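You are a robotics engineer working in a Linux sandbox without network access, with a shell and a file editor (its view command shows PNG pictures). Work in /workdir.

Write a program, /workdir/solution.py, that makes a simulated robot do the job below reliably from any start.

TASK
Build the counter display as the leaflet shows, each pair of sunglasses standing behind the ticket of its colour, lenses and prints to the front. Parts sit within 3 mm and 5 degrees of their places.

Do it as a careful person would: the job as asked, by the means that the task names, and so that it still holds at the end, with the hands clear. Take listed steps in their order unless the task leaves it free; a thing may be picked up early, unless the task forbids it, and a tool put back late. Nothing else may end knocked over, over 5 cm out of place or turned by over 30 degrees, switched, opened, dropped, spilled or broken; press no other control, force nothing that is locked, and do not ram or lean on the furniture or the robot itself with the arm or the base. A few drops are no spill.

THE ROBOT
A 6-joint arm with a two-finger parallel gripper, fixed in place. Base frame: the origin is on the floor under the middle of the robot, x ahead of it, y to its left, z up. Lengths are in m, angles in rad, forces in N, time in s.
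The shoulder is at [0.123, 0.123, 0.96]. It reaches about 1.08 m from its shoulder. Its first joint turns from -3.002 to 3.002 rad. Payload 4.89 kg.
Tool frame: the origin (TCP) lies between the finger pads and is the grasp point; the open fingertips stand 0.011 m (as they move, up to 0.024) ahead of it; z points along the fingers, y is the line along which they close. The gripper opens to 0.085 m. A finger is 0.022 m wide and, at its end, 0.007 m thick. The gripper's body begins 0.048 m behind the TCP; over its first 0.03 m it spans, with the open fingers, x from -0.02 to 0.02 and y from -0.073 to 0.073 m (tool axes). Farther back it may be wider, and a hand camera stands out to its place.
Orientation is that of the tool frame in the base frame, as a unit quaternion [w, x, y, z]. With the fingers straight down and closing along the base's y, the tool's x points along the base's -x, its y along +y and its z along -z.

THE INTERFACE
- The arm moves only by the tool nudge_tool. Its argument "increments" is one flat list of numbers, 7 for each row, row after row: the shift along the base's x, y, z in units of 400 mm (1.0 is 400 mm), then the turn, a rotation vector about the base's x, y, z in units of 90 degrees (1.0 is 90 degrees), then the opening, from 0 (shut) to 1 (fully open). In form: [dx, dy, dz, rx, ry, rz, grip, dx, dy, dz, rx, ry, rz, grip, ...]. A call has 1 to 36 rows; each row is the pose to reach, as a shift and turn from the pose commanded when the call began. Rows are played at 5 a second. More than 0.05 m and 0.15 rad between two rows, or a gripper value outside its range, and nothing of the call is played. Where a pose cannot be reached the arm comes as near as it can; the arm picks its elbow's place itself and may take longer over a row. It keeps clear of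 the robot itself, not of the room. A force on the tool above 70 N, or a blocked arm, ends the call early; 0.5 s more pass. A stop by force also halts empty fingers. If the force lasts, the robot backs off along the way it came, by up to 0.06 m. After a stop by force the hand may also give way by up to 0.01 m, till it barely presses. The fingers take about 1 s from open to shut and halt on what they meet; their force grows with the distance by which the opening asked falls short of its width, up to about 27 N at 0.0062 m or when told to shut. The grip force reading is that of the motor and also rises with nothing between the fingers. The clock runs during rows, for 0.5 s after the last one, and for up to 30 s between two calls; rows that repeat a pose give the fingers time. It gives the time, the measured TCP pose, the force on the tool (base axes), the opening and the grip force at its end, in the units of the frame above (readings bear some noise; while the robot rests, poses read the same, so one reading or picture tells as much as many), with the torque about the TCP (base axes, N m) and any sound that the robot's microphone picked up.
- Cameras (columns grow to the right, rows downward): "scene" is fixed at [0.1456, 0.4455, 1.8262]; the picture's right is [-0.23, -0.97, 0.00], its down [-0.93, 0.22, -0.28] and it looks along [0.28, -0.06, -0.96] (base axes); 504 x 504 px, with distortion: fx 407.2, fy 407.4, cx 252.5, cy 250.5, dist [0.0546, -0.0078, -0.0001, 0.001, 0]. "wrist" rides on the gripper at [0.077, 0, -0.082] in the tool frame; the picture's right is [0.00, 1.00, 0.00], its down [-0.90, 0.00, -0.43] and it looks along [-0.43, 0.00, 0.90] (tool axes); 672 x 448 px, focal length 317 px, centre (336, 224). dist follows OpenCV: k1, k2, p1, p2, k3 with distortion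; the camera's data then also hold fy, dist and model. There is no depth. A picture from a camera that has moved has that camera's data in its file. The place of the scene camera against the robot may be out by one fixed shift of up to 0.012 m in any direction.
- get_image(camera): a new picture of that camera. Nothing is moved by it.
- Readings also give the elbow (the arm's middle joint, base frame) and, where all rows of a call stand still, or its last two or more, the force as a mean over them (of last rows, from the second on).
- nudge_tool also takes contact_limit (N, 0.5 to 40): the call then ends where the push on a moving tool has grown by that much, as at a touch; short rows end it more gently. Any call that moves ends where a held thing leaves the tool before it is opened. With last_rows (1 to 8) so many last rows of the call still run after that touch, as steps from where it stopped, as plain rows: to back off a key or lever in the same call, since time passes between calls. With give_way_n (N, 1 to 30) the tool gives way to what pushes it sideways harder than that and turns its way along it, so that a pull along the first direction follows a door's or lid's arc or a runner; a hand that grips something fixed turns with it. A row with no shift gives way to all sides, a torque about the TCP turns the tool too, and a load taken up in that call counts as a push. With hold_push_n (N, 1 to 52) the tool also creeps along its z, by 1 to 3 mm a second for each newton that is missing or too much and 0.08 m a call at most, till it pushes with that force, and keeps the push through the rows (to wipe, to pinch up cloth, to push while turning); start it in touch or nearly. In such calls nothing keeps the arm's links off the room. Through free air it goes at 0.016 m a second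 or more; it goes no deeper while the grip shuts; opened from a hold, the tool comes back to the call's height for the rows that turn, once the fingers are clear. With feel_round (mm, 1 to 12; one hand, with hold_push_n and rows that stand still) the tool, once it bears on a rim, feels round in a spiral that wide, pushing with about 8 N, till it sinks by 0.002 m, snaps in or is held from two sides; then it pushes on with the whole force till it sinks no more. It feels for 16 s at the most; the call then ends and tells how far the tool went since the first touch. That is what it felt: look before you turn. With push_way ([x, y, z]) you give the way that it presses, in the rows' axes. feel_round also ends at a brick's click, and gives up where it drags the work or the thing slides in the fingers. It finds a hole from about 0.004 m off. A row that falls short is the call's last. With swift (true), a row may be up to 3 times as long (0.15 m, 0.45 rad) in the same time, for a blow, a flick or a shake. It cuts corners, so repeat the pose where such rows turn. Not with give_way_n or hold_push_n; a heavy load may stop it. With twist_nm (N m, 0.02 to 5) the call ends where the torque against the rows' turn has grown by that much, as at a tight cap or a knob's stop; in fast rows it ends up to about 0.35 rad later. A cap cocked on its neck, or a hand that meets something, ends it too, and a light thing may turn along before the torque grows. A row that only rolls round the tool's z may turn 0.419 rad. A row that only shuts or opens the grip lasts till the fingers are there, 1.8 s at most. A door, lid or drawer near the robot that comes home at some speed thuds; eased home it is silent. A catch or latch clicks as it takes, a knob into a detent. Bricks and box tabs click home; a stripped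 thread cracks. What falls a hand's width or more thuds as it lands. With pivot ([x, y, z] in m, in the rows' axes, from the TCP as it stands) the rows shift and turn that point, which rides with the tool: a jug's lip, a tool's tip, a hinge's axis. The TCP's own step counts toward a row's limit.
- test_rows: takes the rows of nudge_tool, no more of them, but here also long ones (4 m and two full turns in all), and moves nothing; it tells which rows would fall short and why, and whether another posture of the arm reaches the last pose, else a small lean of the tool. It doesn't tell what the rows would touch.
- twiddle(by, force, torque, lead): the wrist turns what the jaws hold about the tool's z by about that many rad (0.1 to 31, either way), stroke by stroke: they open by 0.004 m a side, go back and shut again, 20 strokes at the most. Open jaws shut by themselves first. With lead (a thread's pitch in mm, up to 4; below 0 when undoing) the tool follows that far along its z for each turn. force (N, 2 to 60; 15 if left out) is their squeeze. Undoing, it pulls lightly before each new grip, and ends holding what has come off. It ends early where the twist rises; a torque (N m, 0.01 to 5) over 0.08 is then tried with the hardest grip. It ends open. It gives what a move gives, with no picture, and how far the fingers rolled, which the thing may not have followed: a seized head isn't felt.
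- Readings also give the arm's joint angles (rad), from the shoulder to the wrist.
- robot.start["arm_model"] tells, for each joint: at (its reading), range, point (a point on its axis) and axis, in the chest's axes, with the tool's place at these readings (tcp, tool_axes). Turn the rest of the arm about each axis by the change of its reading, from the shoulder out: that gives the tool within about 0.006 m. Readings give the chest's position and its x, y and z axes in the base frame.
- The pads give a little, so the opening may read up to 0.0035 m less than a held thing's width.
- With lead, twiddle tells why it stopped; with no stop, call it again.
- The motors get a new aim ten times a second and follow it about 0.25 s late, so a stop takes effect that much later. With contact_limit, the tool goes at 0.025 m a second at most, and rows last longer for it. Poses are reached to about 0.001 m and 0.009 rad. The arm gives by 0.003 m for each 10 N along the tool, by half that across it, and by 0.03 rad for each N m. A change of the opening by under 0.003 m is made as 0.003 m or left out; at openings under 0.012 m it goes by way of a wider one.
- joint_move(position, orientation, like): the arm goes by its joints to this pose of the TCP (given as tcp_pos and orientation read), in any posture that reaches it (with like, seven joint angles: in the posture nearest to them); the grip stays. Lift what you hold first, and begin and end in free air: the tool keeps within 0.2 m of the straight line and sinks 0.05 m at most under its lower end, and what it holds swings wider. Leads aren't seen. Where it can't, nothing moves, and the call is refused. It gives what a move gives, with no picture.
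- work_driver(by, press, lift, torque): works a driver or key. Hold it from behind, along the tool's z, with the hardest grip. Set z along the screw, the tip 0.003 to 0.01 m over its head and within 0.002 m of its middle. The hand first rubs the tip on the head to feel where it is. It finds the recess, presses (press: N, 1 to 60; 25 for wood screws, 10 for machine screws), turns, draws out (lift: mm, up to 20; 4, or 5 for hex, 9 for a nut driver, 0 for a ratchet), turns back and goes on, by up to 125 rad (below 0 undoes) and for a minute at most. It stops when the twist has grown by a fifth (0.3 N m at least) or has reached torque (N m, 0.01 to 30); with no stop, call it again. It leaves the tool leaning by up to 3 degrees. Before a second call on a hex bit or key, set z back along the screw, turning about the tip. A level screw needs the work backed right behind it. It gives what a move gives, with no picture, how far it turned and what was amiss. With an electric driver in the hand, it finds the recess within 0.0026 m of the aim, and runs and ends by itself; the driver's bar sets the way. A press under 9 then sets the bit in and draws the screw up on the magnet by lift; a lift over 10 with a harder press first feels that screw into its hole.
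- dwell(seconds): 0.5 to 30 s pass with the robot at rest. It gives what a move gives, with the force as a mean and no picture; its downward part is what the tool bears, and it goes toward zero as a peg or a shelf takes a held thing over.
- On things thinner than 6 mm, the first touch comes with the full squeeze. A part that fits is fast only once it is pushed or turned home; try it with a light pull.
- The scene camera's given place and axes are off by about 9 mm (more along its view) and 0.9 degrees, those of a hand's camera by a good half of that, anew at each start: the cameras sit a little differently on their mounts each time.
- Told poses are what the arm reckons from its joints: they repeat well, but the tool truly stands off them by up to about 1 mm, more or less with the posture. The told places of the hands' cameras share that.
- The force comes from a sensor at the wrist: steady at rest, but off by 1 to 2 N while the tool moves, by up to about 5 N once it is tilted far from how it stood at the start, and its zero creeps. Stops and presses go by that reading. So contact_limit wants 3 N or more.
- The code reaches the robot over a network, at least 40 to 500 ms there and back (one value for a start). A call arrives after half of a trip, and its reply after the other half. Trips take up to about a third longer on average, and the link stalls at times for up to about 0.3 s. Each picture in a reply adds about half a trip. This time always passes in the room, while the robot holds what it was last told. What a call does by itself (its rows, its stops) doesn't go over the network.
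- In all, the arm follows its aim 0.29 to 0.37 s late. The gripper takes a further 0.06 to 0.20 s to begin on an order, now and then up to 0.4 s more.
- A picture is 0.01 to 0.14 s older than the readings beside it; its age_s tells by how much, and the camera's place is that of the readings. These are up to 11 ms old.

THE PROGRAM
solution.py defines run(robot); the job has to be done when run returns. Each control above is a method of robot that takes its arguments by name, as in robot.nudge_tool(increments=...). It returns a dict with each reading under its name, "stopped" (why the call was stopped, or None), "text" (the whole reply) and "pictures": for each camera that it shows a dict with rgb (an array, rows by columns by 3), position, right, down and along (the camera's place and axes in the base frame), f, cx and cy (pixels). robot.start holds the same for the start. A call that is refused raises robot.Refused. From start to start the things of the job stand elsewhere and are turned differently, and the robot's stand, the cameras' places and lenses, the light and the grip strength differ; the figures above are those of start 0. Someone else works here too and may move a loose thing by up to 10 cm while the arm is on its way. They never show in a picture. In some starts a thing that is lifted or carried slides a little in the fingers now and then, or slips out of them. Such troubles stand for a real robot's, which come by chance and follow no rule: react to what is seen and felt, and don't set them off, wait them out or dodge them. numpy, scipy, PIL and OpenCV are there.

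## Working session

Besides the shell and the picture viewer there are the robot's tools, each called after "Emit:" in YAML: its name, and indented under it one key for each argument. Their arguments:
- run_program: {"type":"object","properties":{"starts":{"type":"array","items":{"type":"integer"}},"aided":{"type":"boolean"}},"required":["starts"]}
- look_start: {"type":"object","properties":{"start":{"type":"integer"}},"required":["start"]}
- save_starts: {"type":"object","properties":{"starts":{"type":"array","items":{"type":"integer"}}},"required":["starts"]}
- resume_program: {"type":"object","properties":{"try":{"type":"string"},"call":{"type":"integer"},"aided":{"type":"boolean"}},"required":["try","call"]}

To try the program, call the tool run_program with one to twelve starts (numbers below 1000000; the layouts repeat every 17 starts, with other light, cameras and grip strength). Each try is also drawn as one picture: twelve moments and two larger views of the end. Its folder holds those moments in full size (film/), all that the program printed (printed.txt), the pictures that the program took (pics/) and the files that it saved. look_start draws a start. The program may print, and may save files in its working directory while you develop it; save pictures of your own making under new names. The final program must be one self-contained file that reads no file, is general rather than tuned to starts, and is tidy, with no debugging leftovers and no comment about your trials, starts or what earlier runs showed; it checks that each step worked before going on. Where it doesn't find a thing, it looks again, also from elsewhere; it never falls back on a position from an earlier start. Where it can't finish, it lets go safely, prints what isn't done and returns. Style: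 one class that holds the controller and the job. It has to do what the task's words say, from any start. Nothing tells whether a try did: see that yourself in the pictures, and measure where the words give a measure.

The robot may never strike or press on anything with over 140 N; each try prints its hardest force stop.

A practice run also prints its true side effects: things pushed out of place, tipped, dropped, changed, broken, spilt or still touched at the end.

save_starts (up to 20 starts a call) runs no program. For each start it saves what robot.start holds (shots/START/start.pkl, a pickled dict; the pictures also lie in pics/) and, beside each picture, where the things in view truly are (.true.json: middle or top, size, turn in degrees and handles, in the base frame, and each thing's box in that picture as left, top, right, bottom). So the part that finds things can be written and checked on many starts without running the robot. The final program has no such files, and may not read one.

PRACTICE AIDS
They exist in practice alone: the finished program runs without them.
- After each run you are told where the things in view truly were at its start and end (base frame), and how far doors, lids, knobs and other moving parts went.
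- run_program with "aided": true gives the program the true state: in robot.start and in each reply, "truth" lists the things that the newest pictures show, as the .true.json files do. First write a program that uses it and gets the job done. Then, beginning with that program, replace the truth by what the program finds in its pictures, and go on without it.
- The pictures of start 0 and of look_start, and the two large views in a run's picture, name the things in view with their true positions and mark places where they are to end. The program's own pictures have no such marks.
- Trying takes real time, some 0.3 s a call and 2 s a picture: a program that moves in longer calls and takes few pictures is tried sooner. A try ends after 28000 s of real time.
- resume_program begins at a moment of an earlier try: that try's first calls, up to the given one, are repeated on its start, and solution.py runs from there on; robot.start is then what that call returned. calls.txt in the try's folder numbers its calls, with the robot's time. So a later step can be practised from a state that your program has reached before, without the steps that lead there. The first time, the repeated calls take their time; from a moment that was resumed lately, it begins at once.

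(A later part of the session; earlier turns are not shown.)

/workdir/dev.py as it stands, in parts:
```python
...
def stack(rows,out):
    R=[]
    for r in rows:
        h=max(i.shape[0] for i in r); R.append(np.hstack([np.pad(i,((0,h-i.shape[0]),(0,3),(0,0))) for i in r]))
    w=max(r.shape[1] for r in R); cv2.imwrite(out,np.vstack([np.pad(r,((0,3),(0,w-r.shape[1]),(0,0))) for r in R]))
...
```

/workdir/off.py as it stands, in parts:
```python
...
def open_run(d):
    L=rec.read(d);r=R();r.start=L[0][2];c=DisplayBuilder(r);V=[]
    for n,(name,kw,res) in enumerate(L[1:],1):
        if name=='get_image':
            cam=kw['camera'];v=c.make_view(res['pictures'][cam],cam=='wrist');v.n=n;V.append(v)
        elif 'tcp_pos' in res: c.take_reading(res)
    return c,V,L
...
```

View /workdir/v/a.png

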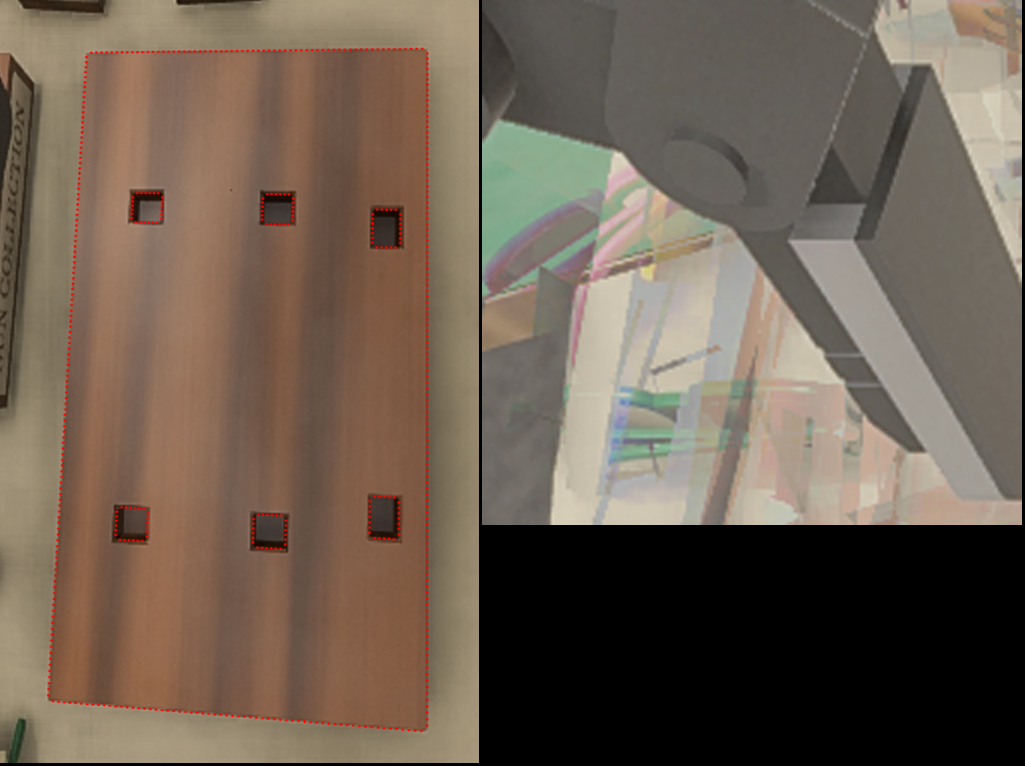

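```bash
cd /workdir; ls; wc -l main.py; cat main.py
```

```text
K1.npy
__pycache__
base1.npy
core.py
dev.py
explore.py
eye1.npy
he1.npy
m1.py
m2.py
m3.py
m4.py
m5.py
m6.py
m7.py
main.py
mont.py
off.py
pics
poses1.pkl
rec.py
runs
shots
show.py
solution.py
start0
v
484 main.py
"""Builds the sunglasses counter display that the leaflet shows.

All lengths are in mm and all poses are 4 x 4 matrices in the robot's base frame.
A part's own frame has x to the right, y to the back and z up from its underside.
"""
import itertools
from types import SimpleNamespace as Record

import cv2
import numpy as np
from scipy.optimize import least_squares
from scipy.spatial.transform import Rotation

DEG = np.pi / 180


# ---------------------------------------------------------------- poses

def pose(x=0.0, y=0.0, z=0.0, yaw=0.0):
    c, s = np.cos(yaw), np.sin(yaw)
    return np.array([[c, -s, 0, x], [s, c, 0, y], [0, 0, 1, z], [0, 0, 0, 1.0]])


def twist(v):
    """The pose of a shift v[:3] and a rotation vector v[3:]; also for rows of them."""
    v = np.asarray(v, float)
    T = np.zeros(v.shape[:-1] + (4, 4))
    T[..., :3, :3] = Rotation.from_rotvec(v[..., 3:6]).as_matrix()
    T[..., :3, 3] = v[..., :3]
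    T[..., 3, 3] = 1
    return T


def turn(axis, angle):
    return twist(np.r_[0, 0, 0, np.eye(3)["xyz".index(axis)] * angle])


def inv(T):
    return np.linalg.inv(T)


def apply(T, P):
    return np.asarray(P, float) @ T[:3, :3].T + T[:3, 3]


def yaw_of(T):
    return np.arctan2(T[1, 0], T[0, 0])


def rotvec(T):
    return Rotation.from_matrix(T[..., :3, :3]).as_rotvec()


def shifted(T, d):
    U = T.copy()
    U[:3, 3] += d
    return U


def raised(T, dz):
    return shifted(T, (0, 0, dz))


DOWN = np.diag([-1.0, 1, -1, 1])
MOUNT = pose(77, 0, -81.7, 90 * DEG) @ turn("x", -25.5 * DEG)
TABLE_GUESS = 740.0

# ---------------------------------------------------------------- shapes


def block(w, d, z0, z1, x=0.0, y=0.0):
    return [[x - w / 2, y - d / 2, z0], [x + w / 2, y + d / 2, z1]]


def rim(w, d, z, x=0.0, y=0.0):
    c = [(x + a * w / 2, y + b * d / 2, z) for a, b in ((-1, -1), (1, -1), (1, 1), (-1, 1))]
    return [(c[i], c[(i + 1) % 4]) for i in range(4)]


def corners(w, d, z0, z1):
    return [((a * w / 2, b * d / 2, z0), (a * w / 2, b * d / 2, z1)) for a in (-1, 1) for b in (-1, 1)]


def shape(lines, boxes, step=2.0, **more):
    """Points and directions along a thing's edges, and the boxes that it fills."""
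    points, directions = [], []
    for a, b in np.array(lines, float):
        length = np.linalg.norm(b - a)
        n = max(1, round(length / step))
        inset = min(1.2 / length, 0.2)
        points.append(a + (b - a) * (inset + (1 - 2 * inset) * (np.arange(n)[:, None] + 0.5) / n))
        directions.append(np.tile((b - a) / length, (n, 1)))
    return Record(P=np.vstack(points), D=np.vstack(directions), boxes=np.array(boxes, float), **more)


HOLES = [(x, y, w, d) for s in (-1, 1)
         for x, y, w, d in ((85 * s, -56, 16.6, 16.6), (85 * s, 16, 16.6, 16.6), (75 * s, 74, 20.6, 14.6))]
BASE = shape(rim(350, 190, 22) + [e for x, y, w, d in HOLES for e in rim(w, d, 20.8, x, y)],
             [block(350, 190, 0, 20)], 3.0)


def fingertip(gap):
    """How far the fingertips stand ahead of the tool's origin."""
    return np.sqrt(57.5 ** 2 - (gap / 2 - 5.5) ** 2) - 33


def finger_boxes(gap):
    h, t = gap / 2, fingertip(gap)
    parts = ((h, h + 7.5, 11, t - 38, t), (h + 3, h + 14, 8, t - 38, t - 12),
             (h - 2, h + 31, 14, t - 60, t - 34), (0, 73, 20, -120, t - 48))
    return np.array([block(2 * w, b - a, z0, z1, 0, s * (a + b) / 2) for a, b, w, z0, z1 in parts for s in (-1, 1)])


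def hidden(eye, P, boxes, margin):
    """Which of the points lie behind a box, seen from the eye."""
    d = P - eye
    d = np.where(abs(d) < 1e-9, 1e-9, d)[:, None]
    a, b = (boxes[:, 0] - margin - eye) / d, (boxes[:, 1] + margin - eye) / d
    near, far = np.minimum(a, b).max(2), np.maximum(a, b).min(2)
    return ((near < far) & (near < 1) & (far > 0)).any(1)


# ---------------------------------------------------------------- pictures

def sample(image, uv):
    flat = uv.reshape(-1, 2).astype(np.float32)
    n = len(flat)
    flat = np.vstack([flat, np.zeros((1024 - n % 1024, 2), np.float32)]).reshape(-1, 1024, 2)
    out = cv2.remap(image, flat, None, cv2.INTER_LINEAR, borderMode=cv2.BORDER_REPLICATE)
    return out.reshape(-1, *image.shape[2:])[:n].reshape(*uv.shape[:-1], *image.shape[2:])


def pixels(view, C):
    """Pixel places of points given in the camera's frame."""
    xy = C[..., :2] / np.maximum(C[..., 2:], 1e-3)
    if view.dist is not None:
        r2 = np.minimum((xy ** 2).sum(-1, keepdims=True), 2.0)
        xy = xy * (1 + view.dist[0] * r2 + view.dist[1] * r2 ** 2)
    return xy * view.f + view.centre


def in_picture(view, uv, border=4):
    h, w = view.rgb.shape[:2]
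    return (uv[..., 0] > border) & (uv[..., 0] < w - 1 - border) & (uv[..., 1] > border) & (uv[..., 1] < h - 1 - border)


def tints(rgb):
    """Log ratios of red and of blue to green, and log brightness."""
    log = np.log(rgb + 6)
    return np.stack([log[..., 0] - log[..., 1], log[..., 2] - log[..., 1], log[..., 1]], -1)


def ramp(x, lo, hi):
    return np.clip((x - lo) / (hi - lo), 0, 1)


def edge_offsets(view, uv, normal, reach):
    """How far along its normal the nearest strong edge lies from each point, and its strength."""
    s = np.arange(-reach - 1, reach + 1.01, 0.5)
    line = uv[:, None] + s[:, None] * normal[:, None]
    along = (normal[:, ::-1] * (1, -1))[:, None]
    profile = sum(sample(view.smooth, line + k * along) for k in (-1.2, 0, 1.2)) / 3
    g = np.linalg.norm(profile[:, 2:] - profile[:, :-2], axis=2) / (profile[:, 1:-1].mean((1, 2))[:, None] + 30)
    s, a, b, c = s[2:-2], g[:, :-2], g[:, 1:-1], g[:, 2:]
    peaks = (b >= a) & (b > c)
    k = np.argmax(peaks * np.sqrt(b) * np.exp(-0.5 * (s / (0.7 * reach)) ** 2), axis=1)
    a, b, c, peak = (m[np.arange(len(k)), k] for m in (a, b, c, peaks))
    return s[k] + 0.25 * (a - c) / np.minimum(a - 2 * b + c, -1e-9) * peak, b * peak


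def slopes(view, blur):
    """The picture's structure tensor at that blur, relative to its brightness."""
    if blur not in view.slopes:
        image = cv2.GaussianBlur(view.rgb, (0, 0), blur)
        gain = (max(blur, 1.0) / (image.mean(2, keepdims=True) + 30)).astype(np.float32)
        gx, gy = (cv2.Sobel(image, -1, dx, 1 - dx, ksize=1) * gain / 2 for dx in (1, 0))
        view.slopes[blur] = np.stack([(gx * gx).sum(2), (gx * gy).sum(2), (gy * gy).sum(2)], -1)
    return view.slopes[blur]


def find_bars(evidence, cell, length, width, ring, count):
    """The places (column, row, yaw, score) where a bar of that size best fits a map."""
    half = int(np.hypot(length / 2 + ring, width / 2 + ring) / cell) + 2
    X, Y = np.meshgrid(*[np.arange(-half, half + 1) * cell] * 2)
    best, best_yaw = np.full(evidence.shape, -9, np.float32), np.zeros(evidence.shape)
    step = min(15 * DEG, 0.6 * width / length, 4 * cell / length)
    for yaw in np.arange(0, np.pi / (2 if length == width else 1), step):
        out = np.maximum(abs(X * np.cos(yaw) + Y * np.sin(yaw)) - length / 2,
                         abs(Y * np.cos(yaw) - X * np.sin(yaw)) - width / 2)
        inside = np.clip(0.5 - out / cell, 0, 1)
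        around = np.clip(0.5 - (out - ring) / cell, 0, 1) - inside
        kernel = (inside / inside.sum() - around / around.sum()).astype(np.float32)
        score = cv2.filter2D(evidence, -1, kernel, borderType=cv2.BORDER_CONSTANT)
        best_yaw[score > best] = yaw
        best = np.maximum(best, score)
    found = []
    rows, columns = np.indices(best.shape)
    for _ in range(count):
        row, column = np.unravel_index(np.argmax(best), best.shape)
        yaw = best_yaw[row, column]
        found.append((column, row, yaw, best[row, column]))
        dx, dy = (columns - column) * cell, (rows - row) * cell
        best[(abs(dx * np.cos(yaw) + dy * np.sin(yaw)) < 0.6 * length + 8)
             & (abs(dy * np.cos(yaw) - dx * np.sin(yaw)) < 0.6 * width + 8)] = -9
    return found


class DisplayBuilder:
    """The arm's controller, its eyes and the job."""

    def __init__(self, robot):
        self.robot = robot
        self.eye = MOUNT.copy()
        self.table = TABLE_GUESS
        self.things = []
        self.opening = 85.0
        self.take_reading(robot.start)
        self.measure_arm(robot.start)

    # ------------------------------------------------------------ the arm

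    def take_reading(self, reading):
        self.reading = reading
        self.tool = np.eye(4)
        self.tool[:3, :3] = Rotation.from_quat(np.roll(reading["orientation"], -1)).as_matrix()
        self.tool[:3, 3] = np.array(reading["tcp_pos"]) * 1000
        self.gap = reading["finger_gap"] * 1000
        self.force = np.array(reading["ft_force"])

    def measure_arm(self, start):
        model = start["arm_model"]
        p = np.array(model["point"] + [model["tcp"]]) * 1000
        side = np.array(model["axis"][1])
        flat = p - np.outer(p @ side, side)
        self.arm = Record(root=p[0] + np.array(start["chest position"]) * 1000, offset=(p[6] - p[0]) @ side,
                          upper=np.linalg.norm(flat[3] - flat[1]), fore=np.linalg.norm(flat[4] - flat[3]),
                          wrist=np.linalg.norm(np.cross(p[7] - p[5], model["axis"][6])),
                          hand=(p[7] - p[5]) @ model["axis"][6], roll=model["range"][6][1] - 0.12)

    def posture(self, T):
        """Where the joints stand for tool poses T, the reach to spare, and the last joint's angle."""
        arm, z = self.arm, T[..., :3, 2]
        hub = T[..., :3, 3] - arm.hand * z - arm.root
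        q = np.arctan2(hub[..., 1], hub[..., 0]) - np.arcsin(np.minimum(arm.offset / np.hypot(hub[..., 0], hub[..., 1]), 1))
        side = np.stack([-np.sin(q), np.cos(q), 0 * q], -1)
        link = np.cross(z, side)
        link /= np.linalg.norm(link, axis=-1, keepdims=True)
        wrist = hub - arm.wrist * link - arm.offset * side
        span = np.linalg.norm(wrist, axis=-1, keepdims=True)
        ahead = np.minimum((span ** 2 + arm.upper ** 2 - arm.fore ** 2) / (2 * span), arm.upper)
        elbow = (wrist * ahead + np.cross(wrist, side) * np.sqrt(arm.upper ** 2 - ahead ** 2)) / span
        back = -T[..., :3, 0]
        return Record(hub=hub + arm.root, wrist=wrist + arm.root, elbow=elbow + arm.root, side=side,
                      spare=arm.upper + arm.fore - 8 - span[..., 0],
                      roll=np.arctan2((np.cross(link, back) * z).sum(-1), (link * back).sum(-1)))

    def within_reach(self, T):
        """The poses, each drawn in toward the robot as far as the arm needs."""
        T = T.copy()
        for _ in range(6):
            inward = (self.arm.root - T[..., :3, 3]) * (1, 1, 0)
            inward /= np.linalg.norm(inward, axis=-1, keepdims=True)
            T[..., :3, 3] += inward * np.maximum(-self.posture(T).spare, 0)[..., None]
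        return T

    def between(self, A, B, step=20.0):
        """Poses from A to B, with the wrist rolling the way that its joint allows."""
        ends = np.array([A, B])
        roll = self.posture(ends).roll
        bearing = np.arctan2(*(ends[:, 1::-1, 3] - self.arm.root[1::-1]).T)
        level = [pose(yaw=-b) @ T @ turn("z", -r) for T, b, r in zip(ends, bearing, roll)]
        lean = rotvec(level[1] @ inv(level[0]))
        angle = np.linalg.norm(lean) + abs(roll[1] - roll[0] - bearing[1] + bearing[0])
        n = int(max(np.linalg.norm(B[:3, 3] - A[:3, 3]) / step, angle * 300 / step)) + 1
        path = []
        for s in np.arange(1, n + 1) / n:
            T = (pose(yaw=bearing[0] + s * (bearing[1] - bearing[0])) @ twist(np.r_[0, 0, 0, s * lean]) @ level[0]
                 @ turn("z", roll[0] + s * (roll[1] - roll[0])))
            T[:3, 3] = A[:3, 3] + s * (B[:3, 3] - A[:3, 3])
            path.append(T)

    def play(self, poses, **options):
        """Plays the poses as rows; tells whether all of them ran."""
        origin = self.tool
        for first in range(0, len(poses), 36):
            chunk = np.array(poses[first:first + 36])
            rows = np.c_[(chunk[:, :3, 3] - origin[:3, 3]) / 400, rotvec(chunk @ inv(origin)) / (np.pi / 2),
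                         np.full(len(chunk), np.clip(self.opening / 85, 0, 1))]
            self.take_reading(self.robot.nudge_tool(increments=rows.ravel().tolist(), **options))
            if self.reading["stopped"] or "out of reach" in self.reading["text"]:
                return False
            origin = chunk[-1]
        return True

    def follow(self, path, pace=45.0, rest=2, **options):
        """Runs along a path of close poses at so many mm a row, and comes to rest."""
        path = np.concatenate([[self.tool], path])
        moves = np.c_[np.diff(path[:, :3, 3], axis=0), rotvec(path[1:] @ inv(path[:-1]))]
        cost = np.maximum(np.linalg.norm(moves[:, :3], axis=1) / pace, np.linalg.norm(moves[:, 3:], axis=1) / (0.003 * pace))
        clock = np.r_[0, np.cumsum(cost + 1e-9)]
        rows = []
        for t in np.linspace(0, clock[-1], int(clock[-1]) + 2)[1:]:
            i = min(np.searchsorted(clock, t), len(moves)) - 1
            part = moves[i] * (t - clock[i]) / (clock[i + 1] - clock[i])
            T = twist(np.r_[0, 0, 0, part[3:]]) @ path[i]
            T[:3, 3] = path[i, :3, 3] + part[:3]
            rows.append(T)
        return self.play(rows + rows[-1:] * rest, **options)

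    def viewpoint(self, target, distance, heading, pitch=0.0, roll=0.0, above=6 * DEG):
        """The tool pose from which the hand camera shows the target a little above the picture's middle."""
        T = pose(*target, heading) @ turn("x", roll) @ turn("y", -pitch) @ DOWN
        return T @ inv(self.eye @ turn("x", above) @ pose(z=distance))

    # ------------------------------------------------------------ the eyes

    def picture(self, camera="wrist"):
        return self.make_view(self.robot.get_image(camera=camera)["pictures"][camera], camera == "wrist")

    def make_view(self, picture, on_hand):
        told = np.eye(4)
        told[:3, :3] = Rotation.from_matrix(np.array([picture[k] for k in ("right", "down", "along")]).T).as_matrix()
        told[:3, 3] = np.array(picture["position"]) * 1000
        rgb = picture["rgb"].astype(np.float32)
        view = Record(rgb=rgb, smooth=cv2.GaussianBlur(rgb, (0, 0), 0.6), f=picture["f"], dist=picture.get("dist"),
                      centre=np.array([picture["cx"], picture["cy"]]) - 0.5, slopes={}, told=told, tool=None,
                      gap=self.gap, tcp=self.tool.copy())
        if on_hand:
            view.tool = told @ inv(MOUNT)
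        return view

    def camera(self, view):
        return view.told if view.tool is None else view.tool @ self.eye

    def visible(self, view, form, T, others=()):
        """The edge points of a shape at T that a view shows: indices, pixels and normals."""
        camera = self.camera(view)
        M = inv(camera) @ T
        C = apply(M, form.P)
        uv = pixels(view, C)
        along = pixels(view, apply(M, form.P + form.D)) - uv
        length = np.linalg.norm(along, axis=1)
        ok = (C[:, 2] > 20) & in_picture(view, uv) & (length * C[:, 2] / view.f > 0.15)
        screens = [(T, form.boxes, -0.25), (view.tool, finger_boxes(view.gap), 2.0)]
        for U, boxes, margin in screens + [(thing.T, thing.form.boxes, 0.5) for thing in others]:
            ok[ok] = ~hidden(apply(inv(U), camera[:3, 3]), apply(inv(U) @ T, form.P[ok]), boxes, margin)
        along = along[ok] / length[ok, None]
        return np.flatnonzero(ok), uv[ok], along[:, ::-1] * (-1, 1)

    def search(self, form, T, views, spans, steps, others=()):
        """The pose on a grid round T (shifts and turns in its own frame) whose edges the views bear out best."""
        axes = [np.arange(-round(a / b), round(a / b) + 1) * b if a else [0] for a, b in zip(spans, steps)]
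        poses = T @ twist(np.array(list(itertools.product(*axes))))
        total, count = np.zeros(len(poses)), 0
        for view in views:
            index, _, normal = self.visible(view, form, T, others)
            keep = slice(None, None, len(index) // 160 + 1)
            index, normal = index[keep], normal[keep]
            if len(index) < 5:
                continue
            M = (inv(self.camera(view)) @ poses).astype(np.float32)
            C = form.P[index].astype(np.float32) @ M[:, :3, :3].transpose(0, 2, 1) + M[:, None, :3, 3]
            blur = float(np.clip(round(0.9 * steps[0] * view.f / np.median(C[0, :, 2])) / 2, 1, 6))
            weights = np.c_[normal[:, 0] ** 2, 2 * normal[:, 0] * normal[:, 1], normal[:, 1] ** 2].astype(np.float32)
            S = sample(slopes(view, blur), pixels(view, C))
            across = np.maximum((S * weights).sum(-1), 0)
            strength = np.sqrt(np.maximum(2 * across - S[..., 0] - S[..., 2], 0))
            total += (strength / (strength + 0.08)).sum(1)
            count += len(index)
        return poses[np.argmax(total)], total.max() / max(count, 1)

    def adjust(self, form, place, sigma, views, others=(), reaches=(3, 2, 2, 1.5)):
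        """Fits x, of spread sigma, so that the shape at place(x, view), in the camera's frame, lies on the views' edges."""
        sigma = np.array(sigma, float)
        x = np.zeros(len(sigma))
        for reach in reaches:
            matches = []
            for view in views:
                index, uv, normal = self.visible(view, form, self.camera(view) @ place(x, view), others)
                if len(index):
                    offset, strength = edge_offsets(view, uv, normal, reach)
                    matches.append((view, form.P[index], uv + offset[:, None] * normal, normal, ramp(strength, 0.02, 0.1)))
            if not matches:
                return Record(x=x, good=0.0, count=0, spread=sigma)

            def misses(x):
                return np.concatenate([((pixels(v, apply(place(x, v), P)) - q) * n).sum(1) for v, P, q, n, _ in matches])

            trust, r = np.concatenate([m[4] for m in matches]), misses(x)
            J = np.array([(misses(x + e * 1e-3) - r) / 1e-3 for e in np.diag(sigma)]).T
            u = np.zeros(len(x))
            for _ in range(4):
                w = trust / (1 + ((r + J @ u) / (0.3 * reach)) ** 2) ** 2
                H = (J.T * w) @ J + np.eye(len(x))
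                u = -np.linalg.solve(H, J.T @ (w * r) + x / sigma)
            x, r = x + u * sigma, r + J @ u
        return Record(x=x, good=np.mean((abs(r) < 0.7) & (trust > 0.2)), count=len(r),
                      spread=np.sqrt(np.diag(inv(H))) * sigma)

    def fit(self, form, T, views, sigma, others=(), **options):
        """The pose near T, within the spreads sigma in its own frame, that fits the views' edges."""
        result = self.adjust(form, lambda x, view: inv(self.camera(view)) @ T @ twist(x), np.add(sigma, 1e-6), views,
                             others, **options)
        result.T = T @ twist(result.x)
        return result

    def plan_map(self, views, images, frame, size, cell):
        """The views' images laid onto the level plane of a frame, and averaged."""
        X, Y = np.meshgrid(*[np.arange(-s / 2, s / 2, cell) for s in size])
        P = apply(frame, np.stack([X, Y, 0 * X], -1).reshape(-1, 3))
        total, weight = np.zeros(len(P), np.float32), np.zeros(len(P), np.float32)
        for view, image in zip(views, images):
            camera = self.camera(view)
            C = apply(inv(camera), P)
            uv = pixels(view, C)
            ok = np.flatnonzero((C[:, 2] > 20) & in_picture(view, uv, 1))
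            w = ((camera[2, 3] - frame[2, 3]) / np.linalg.norm(C[ok], axis=1)) ** 4
            if view.tool is not None:
                w = w * sample(self.past_fingers(view), uv[ok])
            total[ok] += w * sample(image, uv[ok])
            weight[ok] += w
        return (total / np.maximum(weight, 0.02)).reshape(X.shape)

    def past_fingers(self, view):
        """A mask of the pixels that the fingers leave free."""
        mask = np.ones(view.rgb.shape[:2], np.float32)
        for lo, hi in finger_boxes(view.gap)[:6] + [[-2], [2]]:
            uv = pixels(view, apply(inv(self.eye), list(itertools.product(*zip(lo, hi)))))
            cv2.fillConvexPoly(mask, cv2.convexHull(np.clip(uv, -9999, 9999).astype(np.int32)), 0)
        return mask

    def bars(self, views, images, frame, size, cell, bar, count):
        """Poses and scores of the best fits of a bar (length, width, ring) in the plane of a frame."""
        found = find_bars(self.plan_map(views, images, frame, size, cell), cell, *bar, count)
        return [(frame @ pose(c * cell - size[0] / 2, r * cell - size[1] / 2, 0, yaw), score) for c, r, yaw, score in found]

    def spot_base(self, view, frame, size):
        """The base's rough pose, from the colour of its wood."""
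        tint = tints(view.smooth)
        usual = np.median(tint[tint[..., 2] > np.percentile(tint[..., 2], 60)], axis=0)
        wood = ramp(tint[..., 0] - usual[0], 0.08, 0.25) * ramp(tint[..., 2] - usual[2], -1.8, -1.4)
        (T, score), = self.bars([view], [wood.astype(np.float32)], raised(frame, 22), size, 4.0, (350, 190, 25), 1)
        return raised(T, -22), score

    def calibrate(self, rough):
        """Looks at the base from several sides and finds both its pose and the hand camera's true mount."""
        out = rough[:2, 3] - self.arm.root[:2]
        heading = yaw_of(rough) + np.sign(rough[:2, 1] @ out) * np.pi / 2
        views, sightings = [], []
        for swing, pitch, roll, distance in ((0, -5, 0, 340), (-90, -5, 0, 330), (-30, -5, 30, 300), (0, 30, 0, 290),
                                             (30, -5, -30, 300), (90, -5, 0, 330), (0, 0, 0, 230)):
            T = self.viewpoint(apply(rough, (0, 0, 22)), distance, heading + swing * DEG, pitch * DEG, roll * DEG)
            self.follow(self.within_reach(self.between(self.tool, T)))
            view = self.picture()
            if not views:
                rough = self.spot_base(view, rough, (600, 450))[0]
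            tries = [self.search(BASE, rough @ pose(yaw=flip), [view], (20, 20, 24, 0, 0, 3 * DEG), (4, 4, 8, 1, 1, 1.5 * DEG))
                     for flip in ((0,) if views else (0, np.pi))]
            tries = [self.search(BASE, T, [view], (4, 4, 6, 0, 0, DEG), (1, 1, 2, 1, 1, 0.5 * DEG)) for T, _ in tries]
            seen = self.fit(BASE, max(tries, key=lambda t: t[1])[0], [view], (5, 5, 5, 0.02, 0.02, 0.02))
            print("calib", round(seen.good, 2), seen.count, [round(t[1], 2) for t in tries])
            if seen.good > 0.55:
                views.append(view)
                sightings.append(inv(self.camera(view)) @ seen.T)
                rough = pose(*seen.T[:3, 3], yaw_of(seen.T))
        if len(views) < 5:
            return None

        def place(x, view):
            return inv(view.tool @ self.eye @ twist(x[4:])) @ rough @ pose(*x[:4])

        def misses(x):
            return np.concatenate([(pixels(v, apply(place(x, v), BASE.P[::20])) - pixels(v, apply(M, BASE.P[::20]))).ravel()
                                   for v, M in zip(views, sightings)])

        sigma = (5, 5, 5, 0.02, 5, 5, 5, 0.01, 0.01, 0.01)
        x = least_squares(misses, np.zeros(10), x_scale=sigma, loss="soft_l1").x
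        self.eye, rough = self.eye @ twist(x[4:]), rough @ pose(*x[:4])
        result = self.adjust(BASE, place, sigma, views)
        self.eye, rough = self.eye @ twist(result.x[4:]), rough @ pose(*result.x[:4])
        self.table, self.heading = rough[2, 3], heading
        print("calibrated", result.good, (inv(MOUNT) @ self.eye)[:3, 3], rough[:3, 3], yaw_of(rough) / DEG)
        return rough
```

```bash
cd /workdir; cat solution.py; cat rec.py; cat off.py; ls runs runs/* | head -80
```

```text
import sys; sys.path.insert(0,'/workdir')
from main import *
from rec import Rec
import pickle
def run(robot):
    robot=Rec(robot)
    c=DisplayBuilder(robot)
    rough,score=c.spot_base(c.make_view(robot.start['pictures']['scene'],False),pose(600,300,c.table),(1200,1800))
    print(rough[:3,3],yaw_of(rough)/DEG,score)
    c.follow([raised(c.tool,max(0,1030-c.tool[2,3]))])
    B=c.calibrate(rough)
    F=pose(*B[:3,3],c.heading-np.pi/2)
    for u,v,sw,pi_,d in ((-400,60,20,5,400),(-400,-170,0,-10,380),(-130,-170,0,-10,380),(130,-170,0,-10,380),(400,-170,0,-10,380),(420,60,-20,5,420),(0,200,0,20,330)):
        T=c.viewpoint(apply(F,(u,v,20)),d,c.heading+sw*DEG,pi_*DEG)
        c.follow(c.within_reach(c.between(c.tool,T))); c.picture()
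    pickle.dump((c.eye,B,c.heading),open('cal.pkl','wb'))
import pickle,sys
class Rec:
    def __init__(s,robot): s._r=robot; s.start=robot.start; s.Refused=robot.Refused; s.f=open('log.pkl','wb'); pickle.dump(('start',{},robot.start),s.f); s.n=0
    def __getattr__(s,name):
        def call(**kw):
            r=getattr(s._r,name)(**kw); s.n+=1; pickle.dump((name,kw,r),s.f); s.f.flush(); return r
        return call
def read(d):
    f=open(d+'/log.pkl','rb');out=[]
    while True:
        try: out.append(pickle.load(f))
        except EOFError: return out
import pickle,json,time,glob,numpy as np,cv2
from main import *
import rec
np.set_printoptions(suppress=True,precision=2,linewidth=200)
class R: pass
def open_run(d):
    L=rec.read(d);r=R();r.start=L[0][2];c=DisplayBuilder(r);V=[]
    for n,(name,kw,res) in enumerate(L[1:],1):
        if name=='get_image':
            cam=kw['camera'];v=c.make_view(res['pictures'][cam],cam=='wrist');v.n=n;V.append(v)
        elif 'tcp_pos' in res: c.take_reading(res)
    return c,V,L
def draw(c,v,items,s=3,pad=25,others=()):
    im=cv2.resize(np.clip(v.rgb[...,::-1]*min(2,200/np.percentile(v.rgb,97)),0,255).astype(np.uint8),None,fx=s,fy=s,interpolation=cv2.INTER_CUBIC);U=[np.zeros((0,2))]
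    for m,T in items:
        uv=c.visible(v,m,T,others)[1] if hasattr(m,'P') else pixels(v,apply(inv(c.camera(v))@T,m))
        U.append(uv)
        for p in uv: cv2.circle(im,tuple(np.clip(np.round(((p+.5)*s-.5)*16),-99999,99999).astype(int)),int(5*s),(0,0,255),-1,cv2.LINE_AA,4)
    U=np.vstack(U)
    if len(U) and pad is not None:
        a=(np.maximum(U.min(0)-pad,0)*s).astype(int);b=((U.max(0)+pad)*s).astype(int);im=im[a[1]:b[1],a[0]:b[0]]
    return np.ascontiguousarray(im[::-1,::-1])
from dev import stack
runs:
002_start1
003_start1
004_start1
005_start0
005_start1
005_start11
005_start2
005_start3
005_start4

runs/002_start1:
pics

runs/003_start1:
a0.pkl
a1.pkl
a10.pkl
a11.pkl
a12.pkl
a13.pkl
a2.pkl
a3.pkl
a4.pkl
a5.pkl
a6.pkl
a7.pkl
a8.pkl
a9.pkl
calls.txt
film
film.png
pics
printed.txt
solution.py

runs/004_start1:
c0.pkl
c1.pkl
c2.pkl
c3.pkl
c4.pkl
c5.pkl
c6.pkl
calls.txt
film
film.png
h0.pkl
h1.pkl
hd0.pkl
hd1.pkl
hd2.pkl
k0.pkl
k1.pkl
k2.pkl
m0.pkl
m1.pkl
m2.pkl
p0.pkl
pics
printed.txt
s0.pkl
s1.pkl
s2.pkl
s3.pkl
solution.py
t0.pkl
t1.pkl
u0.pkl
u1.pkl
u2.pkl
u3.pkl

runs/005_start0:
cal.pkl
calls.txt
film
film.png
log.pkl
pics
```

```bash
cd /workdir; cat dev.py | head -60; python3 -c "
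from off import *
for s in (1,):
    c,V,L=open_run('runs/005_start%d'%s)
    ims=[np.ascontiguousarray(np.clip(v.rgb[::-1,::-1,::-1],0,255).astype(np.uint8)) for v in V[7:]]
    stack([ims[:3],ims[3:6],ims[6:]],'v/a.png')
"; cat shots/1/pics/*scene*.true.json | head -c 3000
```

```text
import pickle,cv2,numpy as np,glob,json
from scipy.spatial.transform import Rotation as Rot
from scipy.optimize import least_squares
def load(f):
    r=pickle.load(open(f,'rb'))
    l=None
    if isinstance(r,tuple): r,l=r
    p=r['pictures']['wrist'] if 'pictures' in r else r
    return p,l
def campose(p):
    R=np.array([p['right'],p['down'],p['along']]).T
    U,_,Vt=np.linalg.svd(R); return U@Vt,np.array(p['position'])
def quatR(q): return Rot.from_quat([q[1],q[2],q[3],q[0]]).as_matrix()
def corr(p,he):
    R,t=campose(p)
    return R@Rot.from_rotvec(he[3:6]).as_matrix(), t+R@he[:3]
def sift_ba(ps,verbose=True,free_f=False):
    sift=cv2.SIFT_create(contrastThreshold=0.02)
    F=[]
    for p in ps:
        g=cv2.cvtColor(p['rgb'],cv2.COLOR_RGB2GRAY); g=cv2.resize(g,None,fx=2,fy=2,interpolation=cv2.INTER_CUBIC)
        k,d=sift.detectAndCompute(g,None); F.append((np.array([x.pt for x in k])/2-0.25-0.125,d))
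    M=[]
    for i in range(len(ps)):
        for j in range(i):
            m=[a for a,b in cv2.BFMatcher().knnMatch(F[i][1],F[j][1],k=2) if a.distance<0.7*b.distance]
            a=F[i][0][[x.queryIdx for x in m]];b=F[j][0][[x.trainIdx for x in m]]
            ok=np.linalg.norm(a-b,axis=1)>4
            if ok.sum()>5: M.append((i,j,a[ok],b[ok]))
    def res(he):
        out=[]
        for i,j,a,b in M:
            f=ps[i]['f']+(he[6] if free_f else 0)
            Ri,ti=corr(ps[i],he);Rj,tj=corr(ps[j],he)
            da=np.c_[(a-[335.5,223.5])/f,np.ones(len(a))]@Ri.T;db=np.c_[(b-[335.5,223.5])/f,np.ones(len(a))]@Rj.T
            t=tj-ti
            na=np.cross(t,da);nb=np.cross(t,db)
            e=(na*db).sum(1)/np.sqrt(((na@Rj)[:,:2]**2).sum(1)+((nb@Ri)[:,:2]**2).sum(1))*f
            out.append(e)
        return np.concatenate(out)
    x=np.zeros(7 if free_f else 6)
    for fs in(3,1,0.4): x=least_squares(res,x,loss='cauchy',f_scale=fs,x_scale=[.001]*6+[1]*free_f).x
    r=res(x)
    if verbose: print(x.round(5),len(r),np.median(abs(r)))
    return x
def proj(p,he,P):
    R,t=corr(p,he); c=(P-t)@R
    return c[...,:2]/c[...,2:]*p['f']+[335.5,223.5]
def Rz(a): return Rot.from_euler('z',a).as_matrix()
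def ortho(p,he,o,ex,ey,xr,yr,s=5,grid=10):
    xs=np.arange(xr[0],xr[1],1/s);ys=np.arange(yr[1],yr[0],-1/s)
    X,Y=np.meshgrid(xs,ys)
    P=o+X[...,None]*ex/1000+Y[...,None]*ey/1000
    uv=proj(p,he,P).astype(np.float32)
    im=cv2.remap(np.ascontiguousarray(p['rgb'][...,::-1]),uv[...,0],uv[...,1],cv2.INTER_CUBIC)
    im=np.clip(im.astype(float)*200/max(np.percentile(im,99),1),0,255).astype(np.uint8)
    for x in range(int(np.ceil(xr[0]/grid))*grid,int(xr[1]),grid):
        u=int(round((x-xr[0])*s)); im[::6,u]=(0,255,255); cv2.putText(im,str(x),(u-8,12),0,0.4,(0,0,255))
    for y in range(int(np.floor(yr[1]/grid))*grid,int(yr[0]),-grid):
        v=int(round((yr[1]-y)*s)); im[v,::6]=(0,255,255); cv2.putText(im,str(y),(0,v+4),0,0.4,(0,0,255))
{"time_s": 0.0, "things": [{"name": "display base", "centre": [0.66, 0.542, 0.751], "size": [0.35, 0.19, 0.022], "yaw": -48.0, "tilt": 0, "foot_top_z": [0.74, 0.762], "box": [176, 187, 306, 268]}, {"name": "short post", "centre": [0.916, 0.01, 0.763], "size": [0.016, 0.016, 0.046], "yaw": -103.0, "tilt": 0, "foot_top_z": [0.74, 0.785], "box": [442, 250, 455, 260]}, {"name": "display cradle", "centre": [0.293, 0.584, 0.751], "size": [0.162, 0.051, 0.022], "yaw": 142.0, "tilt": 0, "foot_top_z": [0.74, 0.762], "box": [120, 308, 183, 344]}, {"name": "blue ticket", "centre": [0.557, 0.323, 0.757], "size": [0.036, 0.003, 0.024], "yaw": -38.0, "tilt": 0, "foot_top_z": [0.745, 0.769], "box": [277, 296, 291, 301]}, {"name": "blue sunglasses", "centre": [0.861, 0.281, 0.764], "size": [0.144, 0.026, 0.047], "yaw": -44.0, "tilt": 0, "foot_top_z": [0.74, 0.787], "box": [329, 211, 381, 228]}, {"name": "short post", "centre": [0.83, 0.162, 0.763], "size": [0.016, 0.016, 0.046], "yaw": -104.0, "tilt": 0, "foot_top_z": [0.74, 0.785], "box": [379, 245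, 390, 255]}, {"name": "display cradle", "centre": [0.348, 0.692, 0.751], "size": [0.162, 0.051, 0.022], "yaw": -41.0, "tilt": 0, "foot_top_z": [0.74, 0.762], "box": [101, 270, 163, 304]}, {"name": "yellow ticket", "centre": [0.51, 0.36, 0.757], "size": [0.036, 0.003, 0.024], "yaw": -38.0, "tilt": 0, "foot_top_z": [0.745, 0.769], "box": [256, 303, 270, 308]}, {"name": "yellow sunglasses", "centre": [0.944, 0.339, 0.764], "size": [0.144, 0.026, 0.047], "yaw": -15.0, "tilt": 0, "foot_top_z": [0.74, 0.787], "box": [333, 168, 374, 203]}, {"name": "tall post", "centre": [0.897, 0.12, 0.794], "size": [0.016, 0.016, 0.096], "yaw": -42.0, "tilt": 0, "foot_top_z": [0.746, 0.842], "box": [406, 229, 423, 243]}, {"name": "display cradle", "centre": [0.462, 0.748, 0.751], "size": [0.162, 0.051, 0.022], "yaw": -55.0, "tilt": 0, "foot_top_z": [0.74, 0.762], "box": [111, 234, 170, 253]}, {"name": "pink ticket", "centre": [0.463, 0.397, 0.757], "size": [0.036, 0.003, 0.024], "yaw": -38.0, "tilt": 0, "foot_top_z": [0.745, 0.769], "box": [236, 309, 249, 315]}, {"name": "pink sunglasses", "centre": [0.677, 0.16, 0.764], "size": [0.144, 0.026, 0.047], "yaw": -47.0, "tilt": 0, "foot_top_z": [0.74, 0.787], "box": [330, 288, 385, 304]}, {"name": "tall post", "centre": [0.93, 0.158, 0.794], "size": [0.016, 0.016, 0.096], "yaw": -42.0, "tilt": 0, "foot_top_z": [0.746, 0.842], "box": [401, 212, 417, 227]}, {"name": "display cradle", "centre": [0.477, 0.929, 0.751], "size": [0.162, 0.051, 0.022], "yaw": -32.0, "tilt": 0, "foot_top_z": [0.74, 0.762], "box": [63, 186, 125, 225]}, {"name": "green ticket", "centre": [0.604, 0.286, 0.757], "size": [0.036, 0.003, 0.024], "yaw": -38.0, "tilt": 0, "foot_top_z": [0.745, 0.769], "box": [298, 289, 311, 295]}]}
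```

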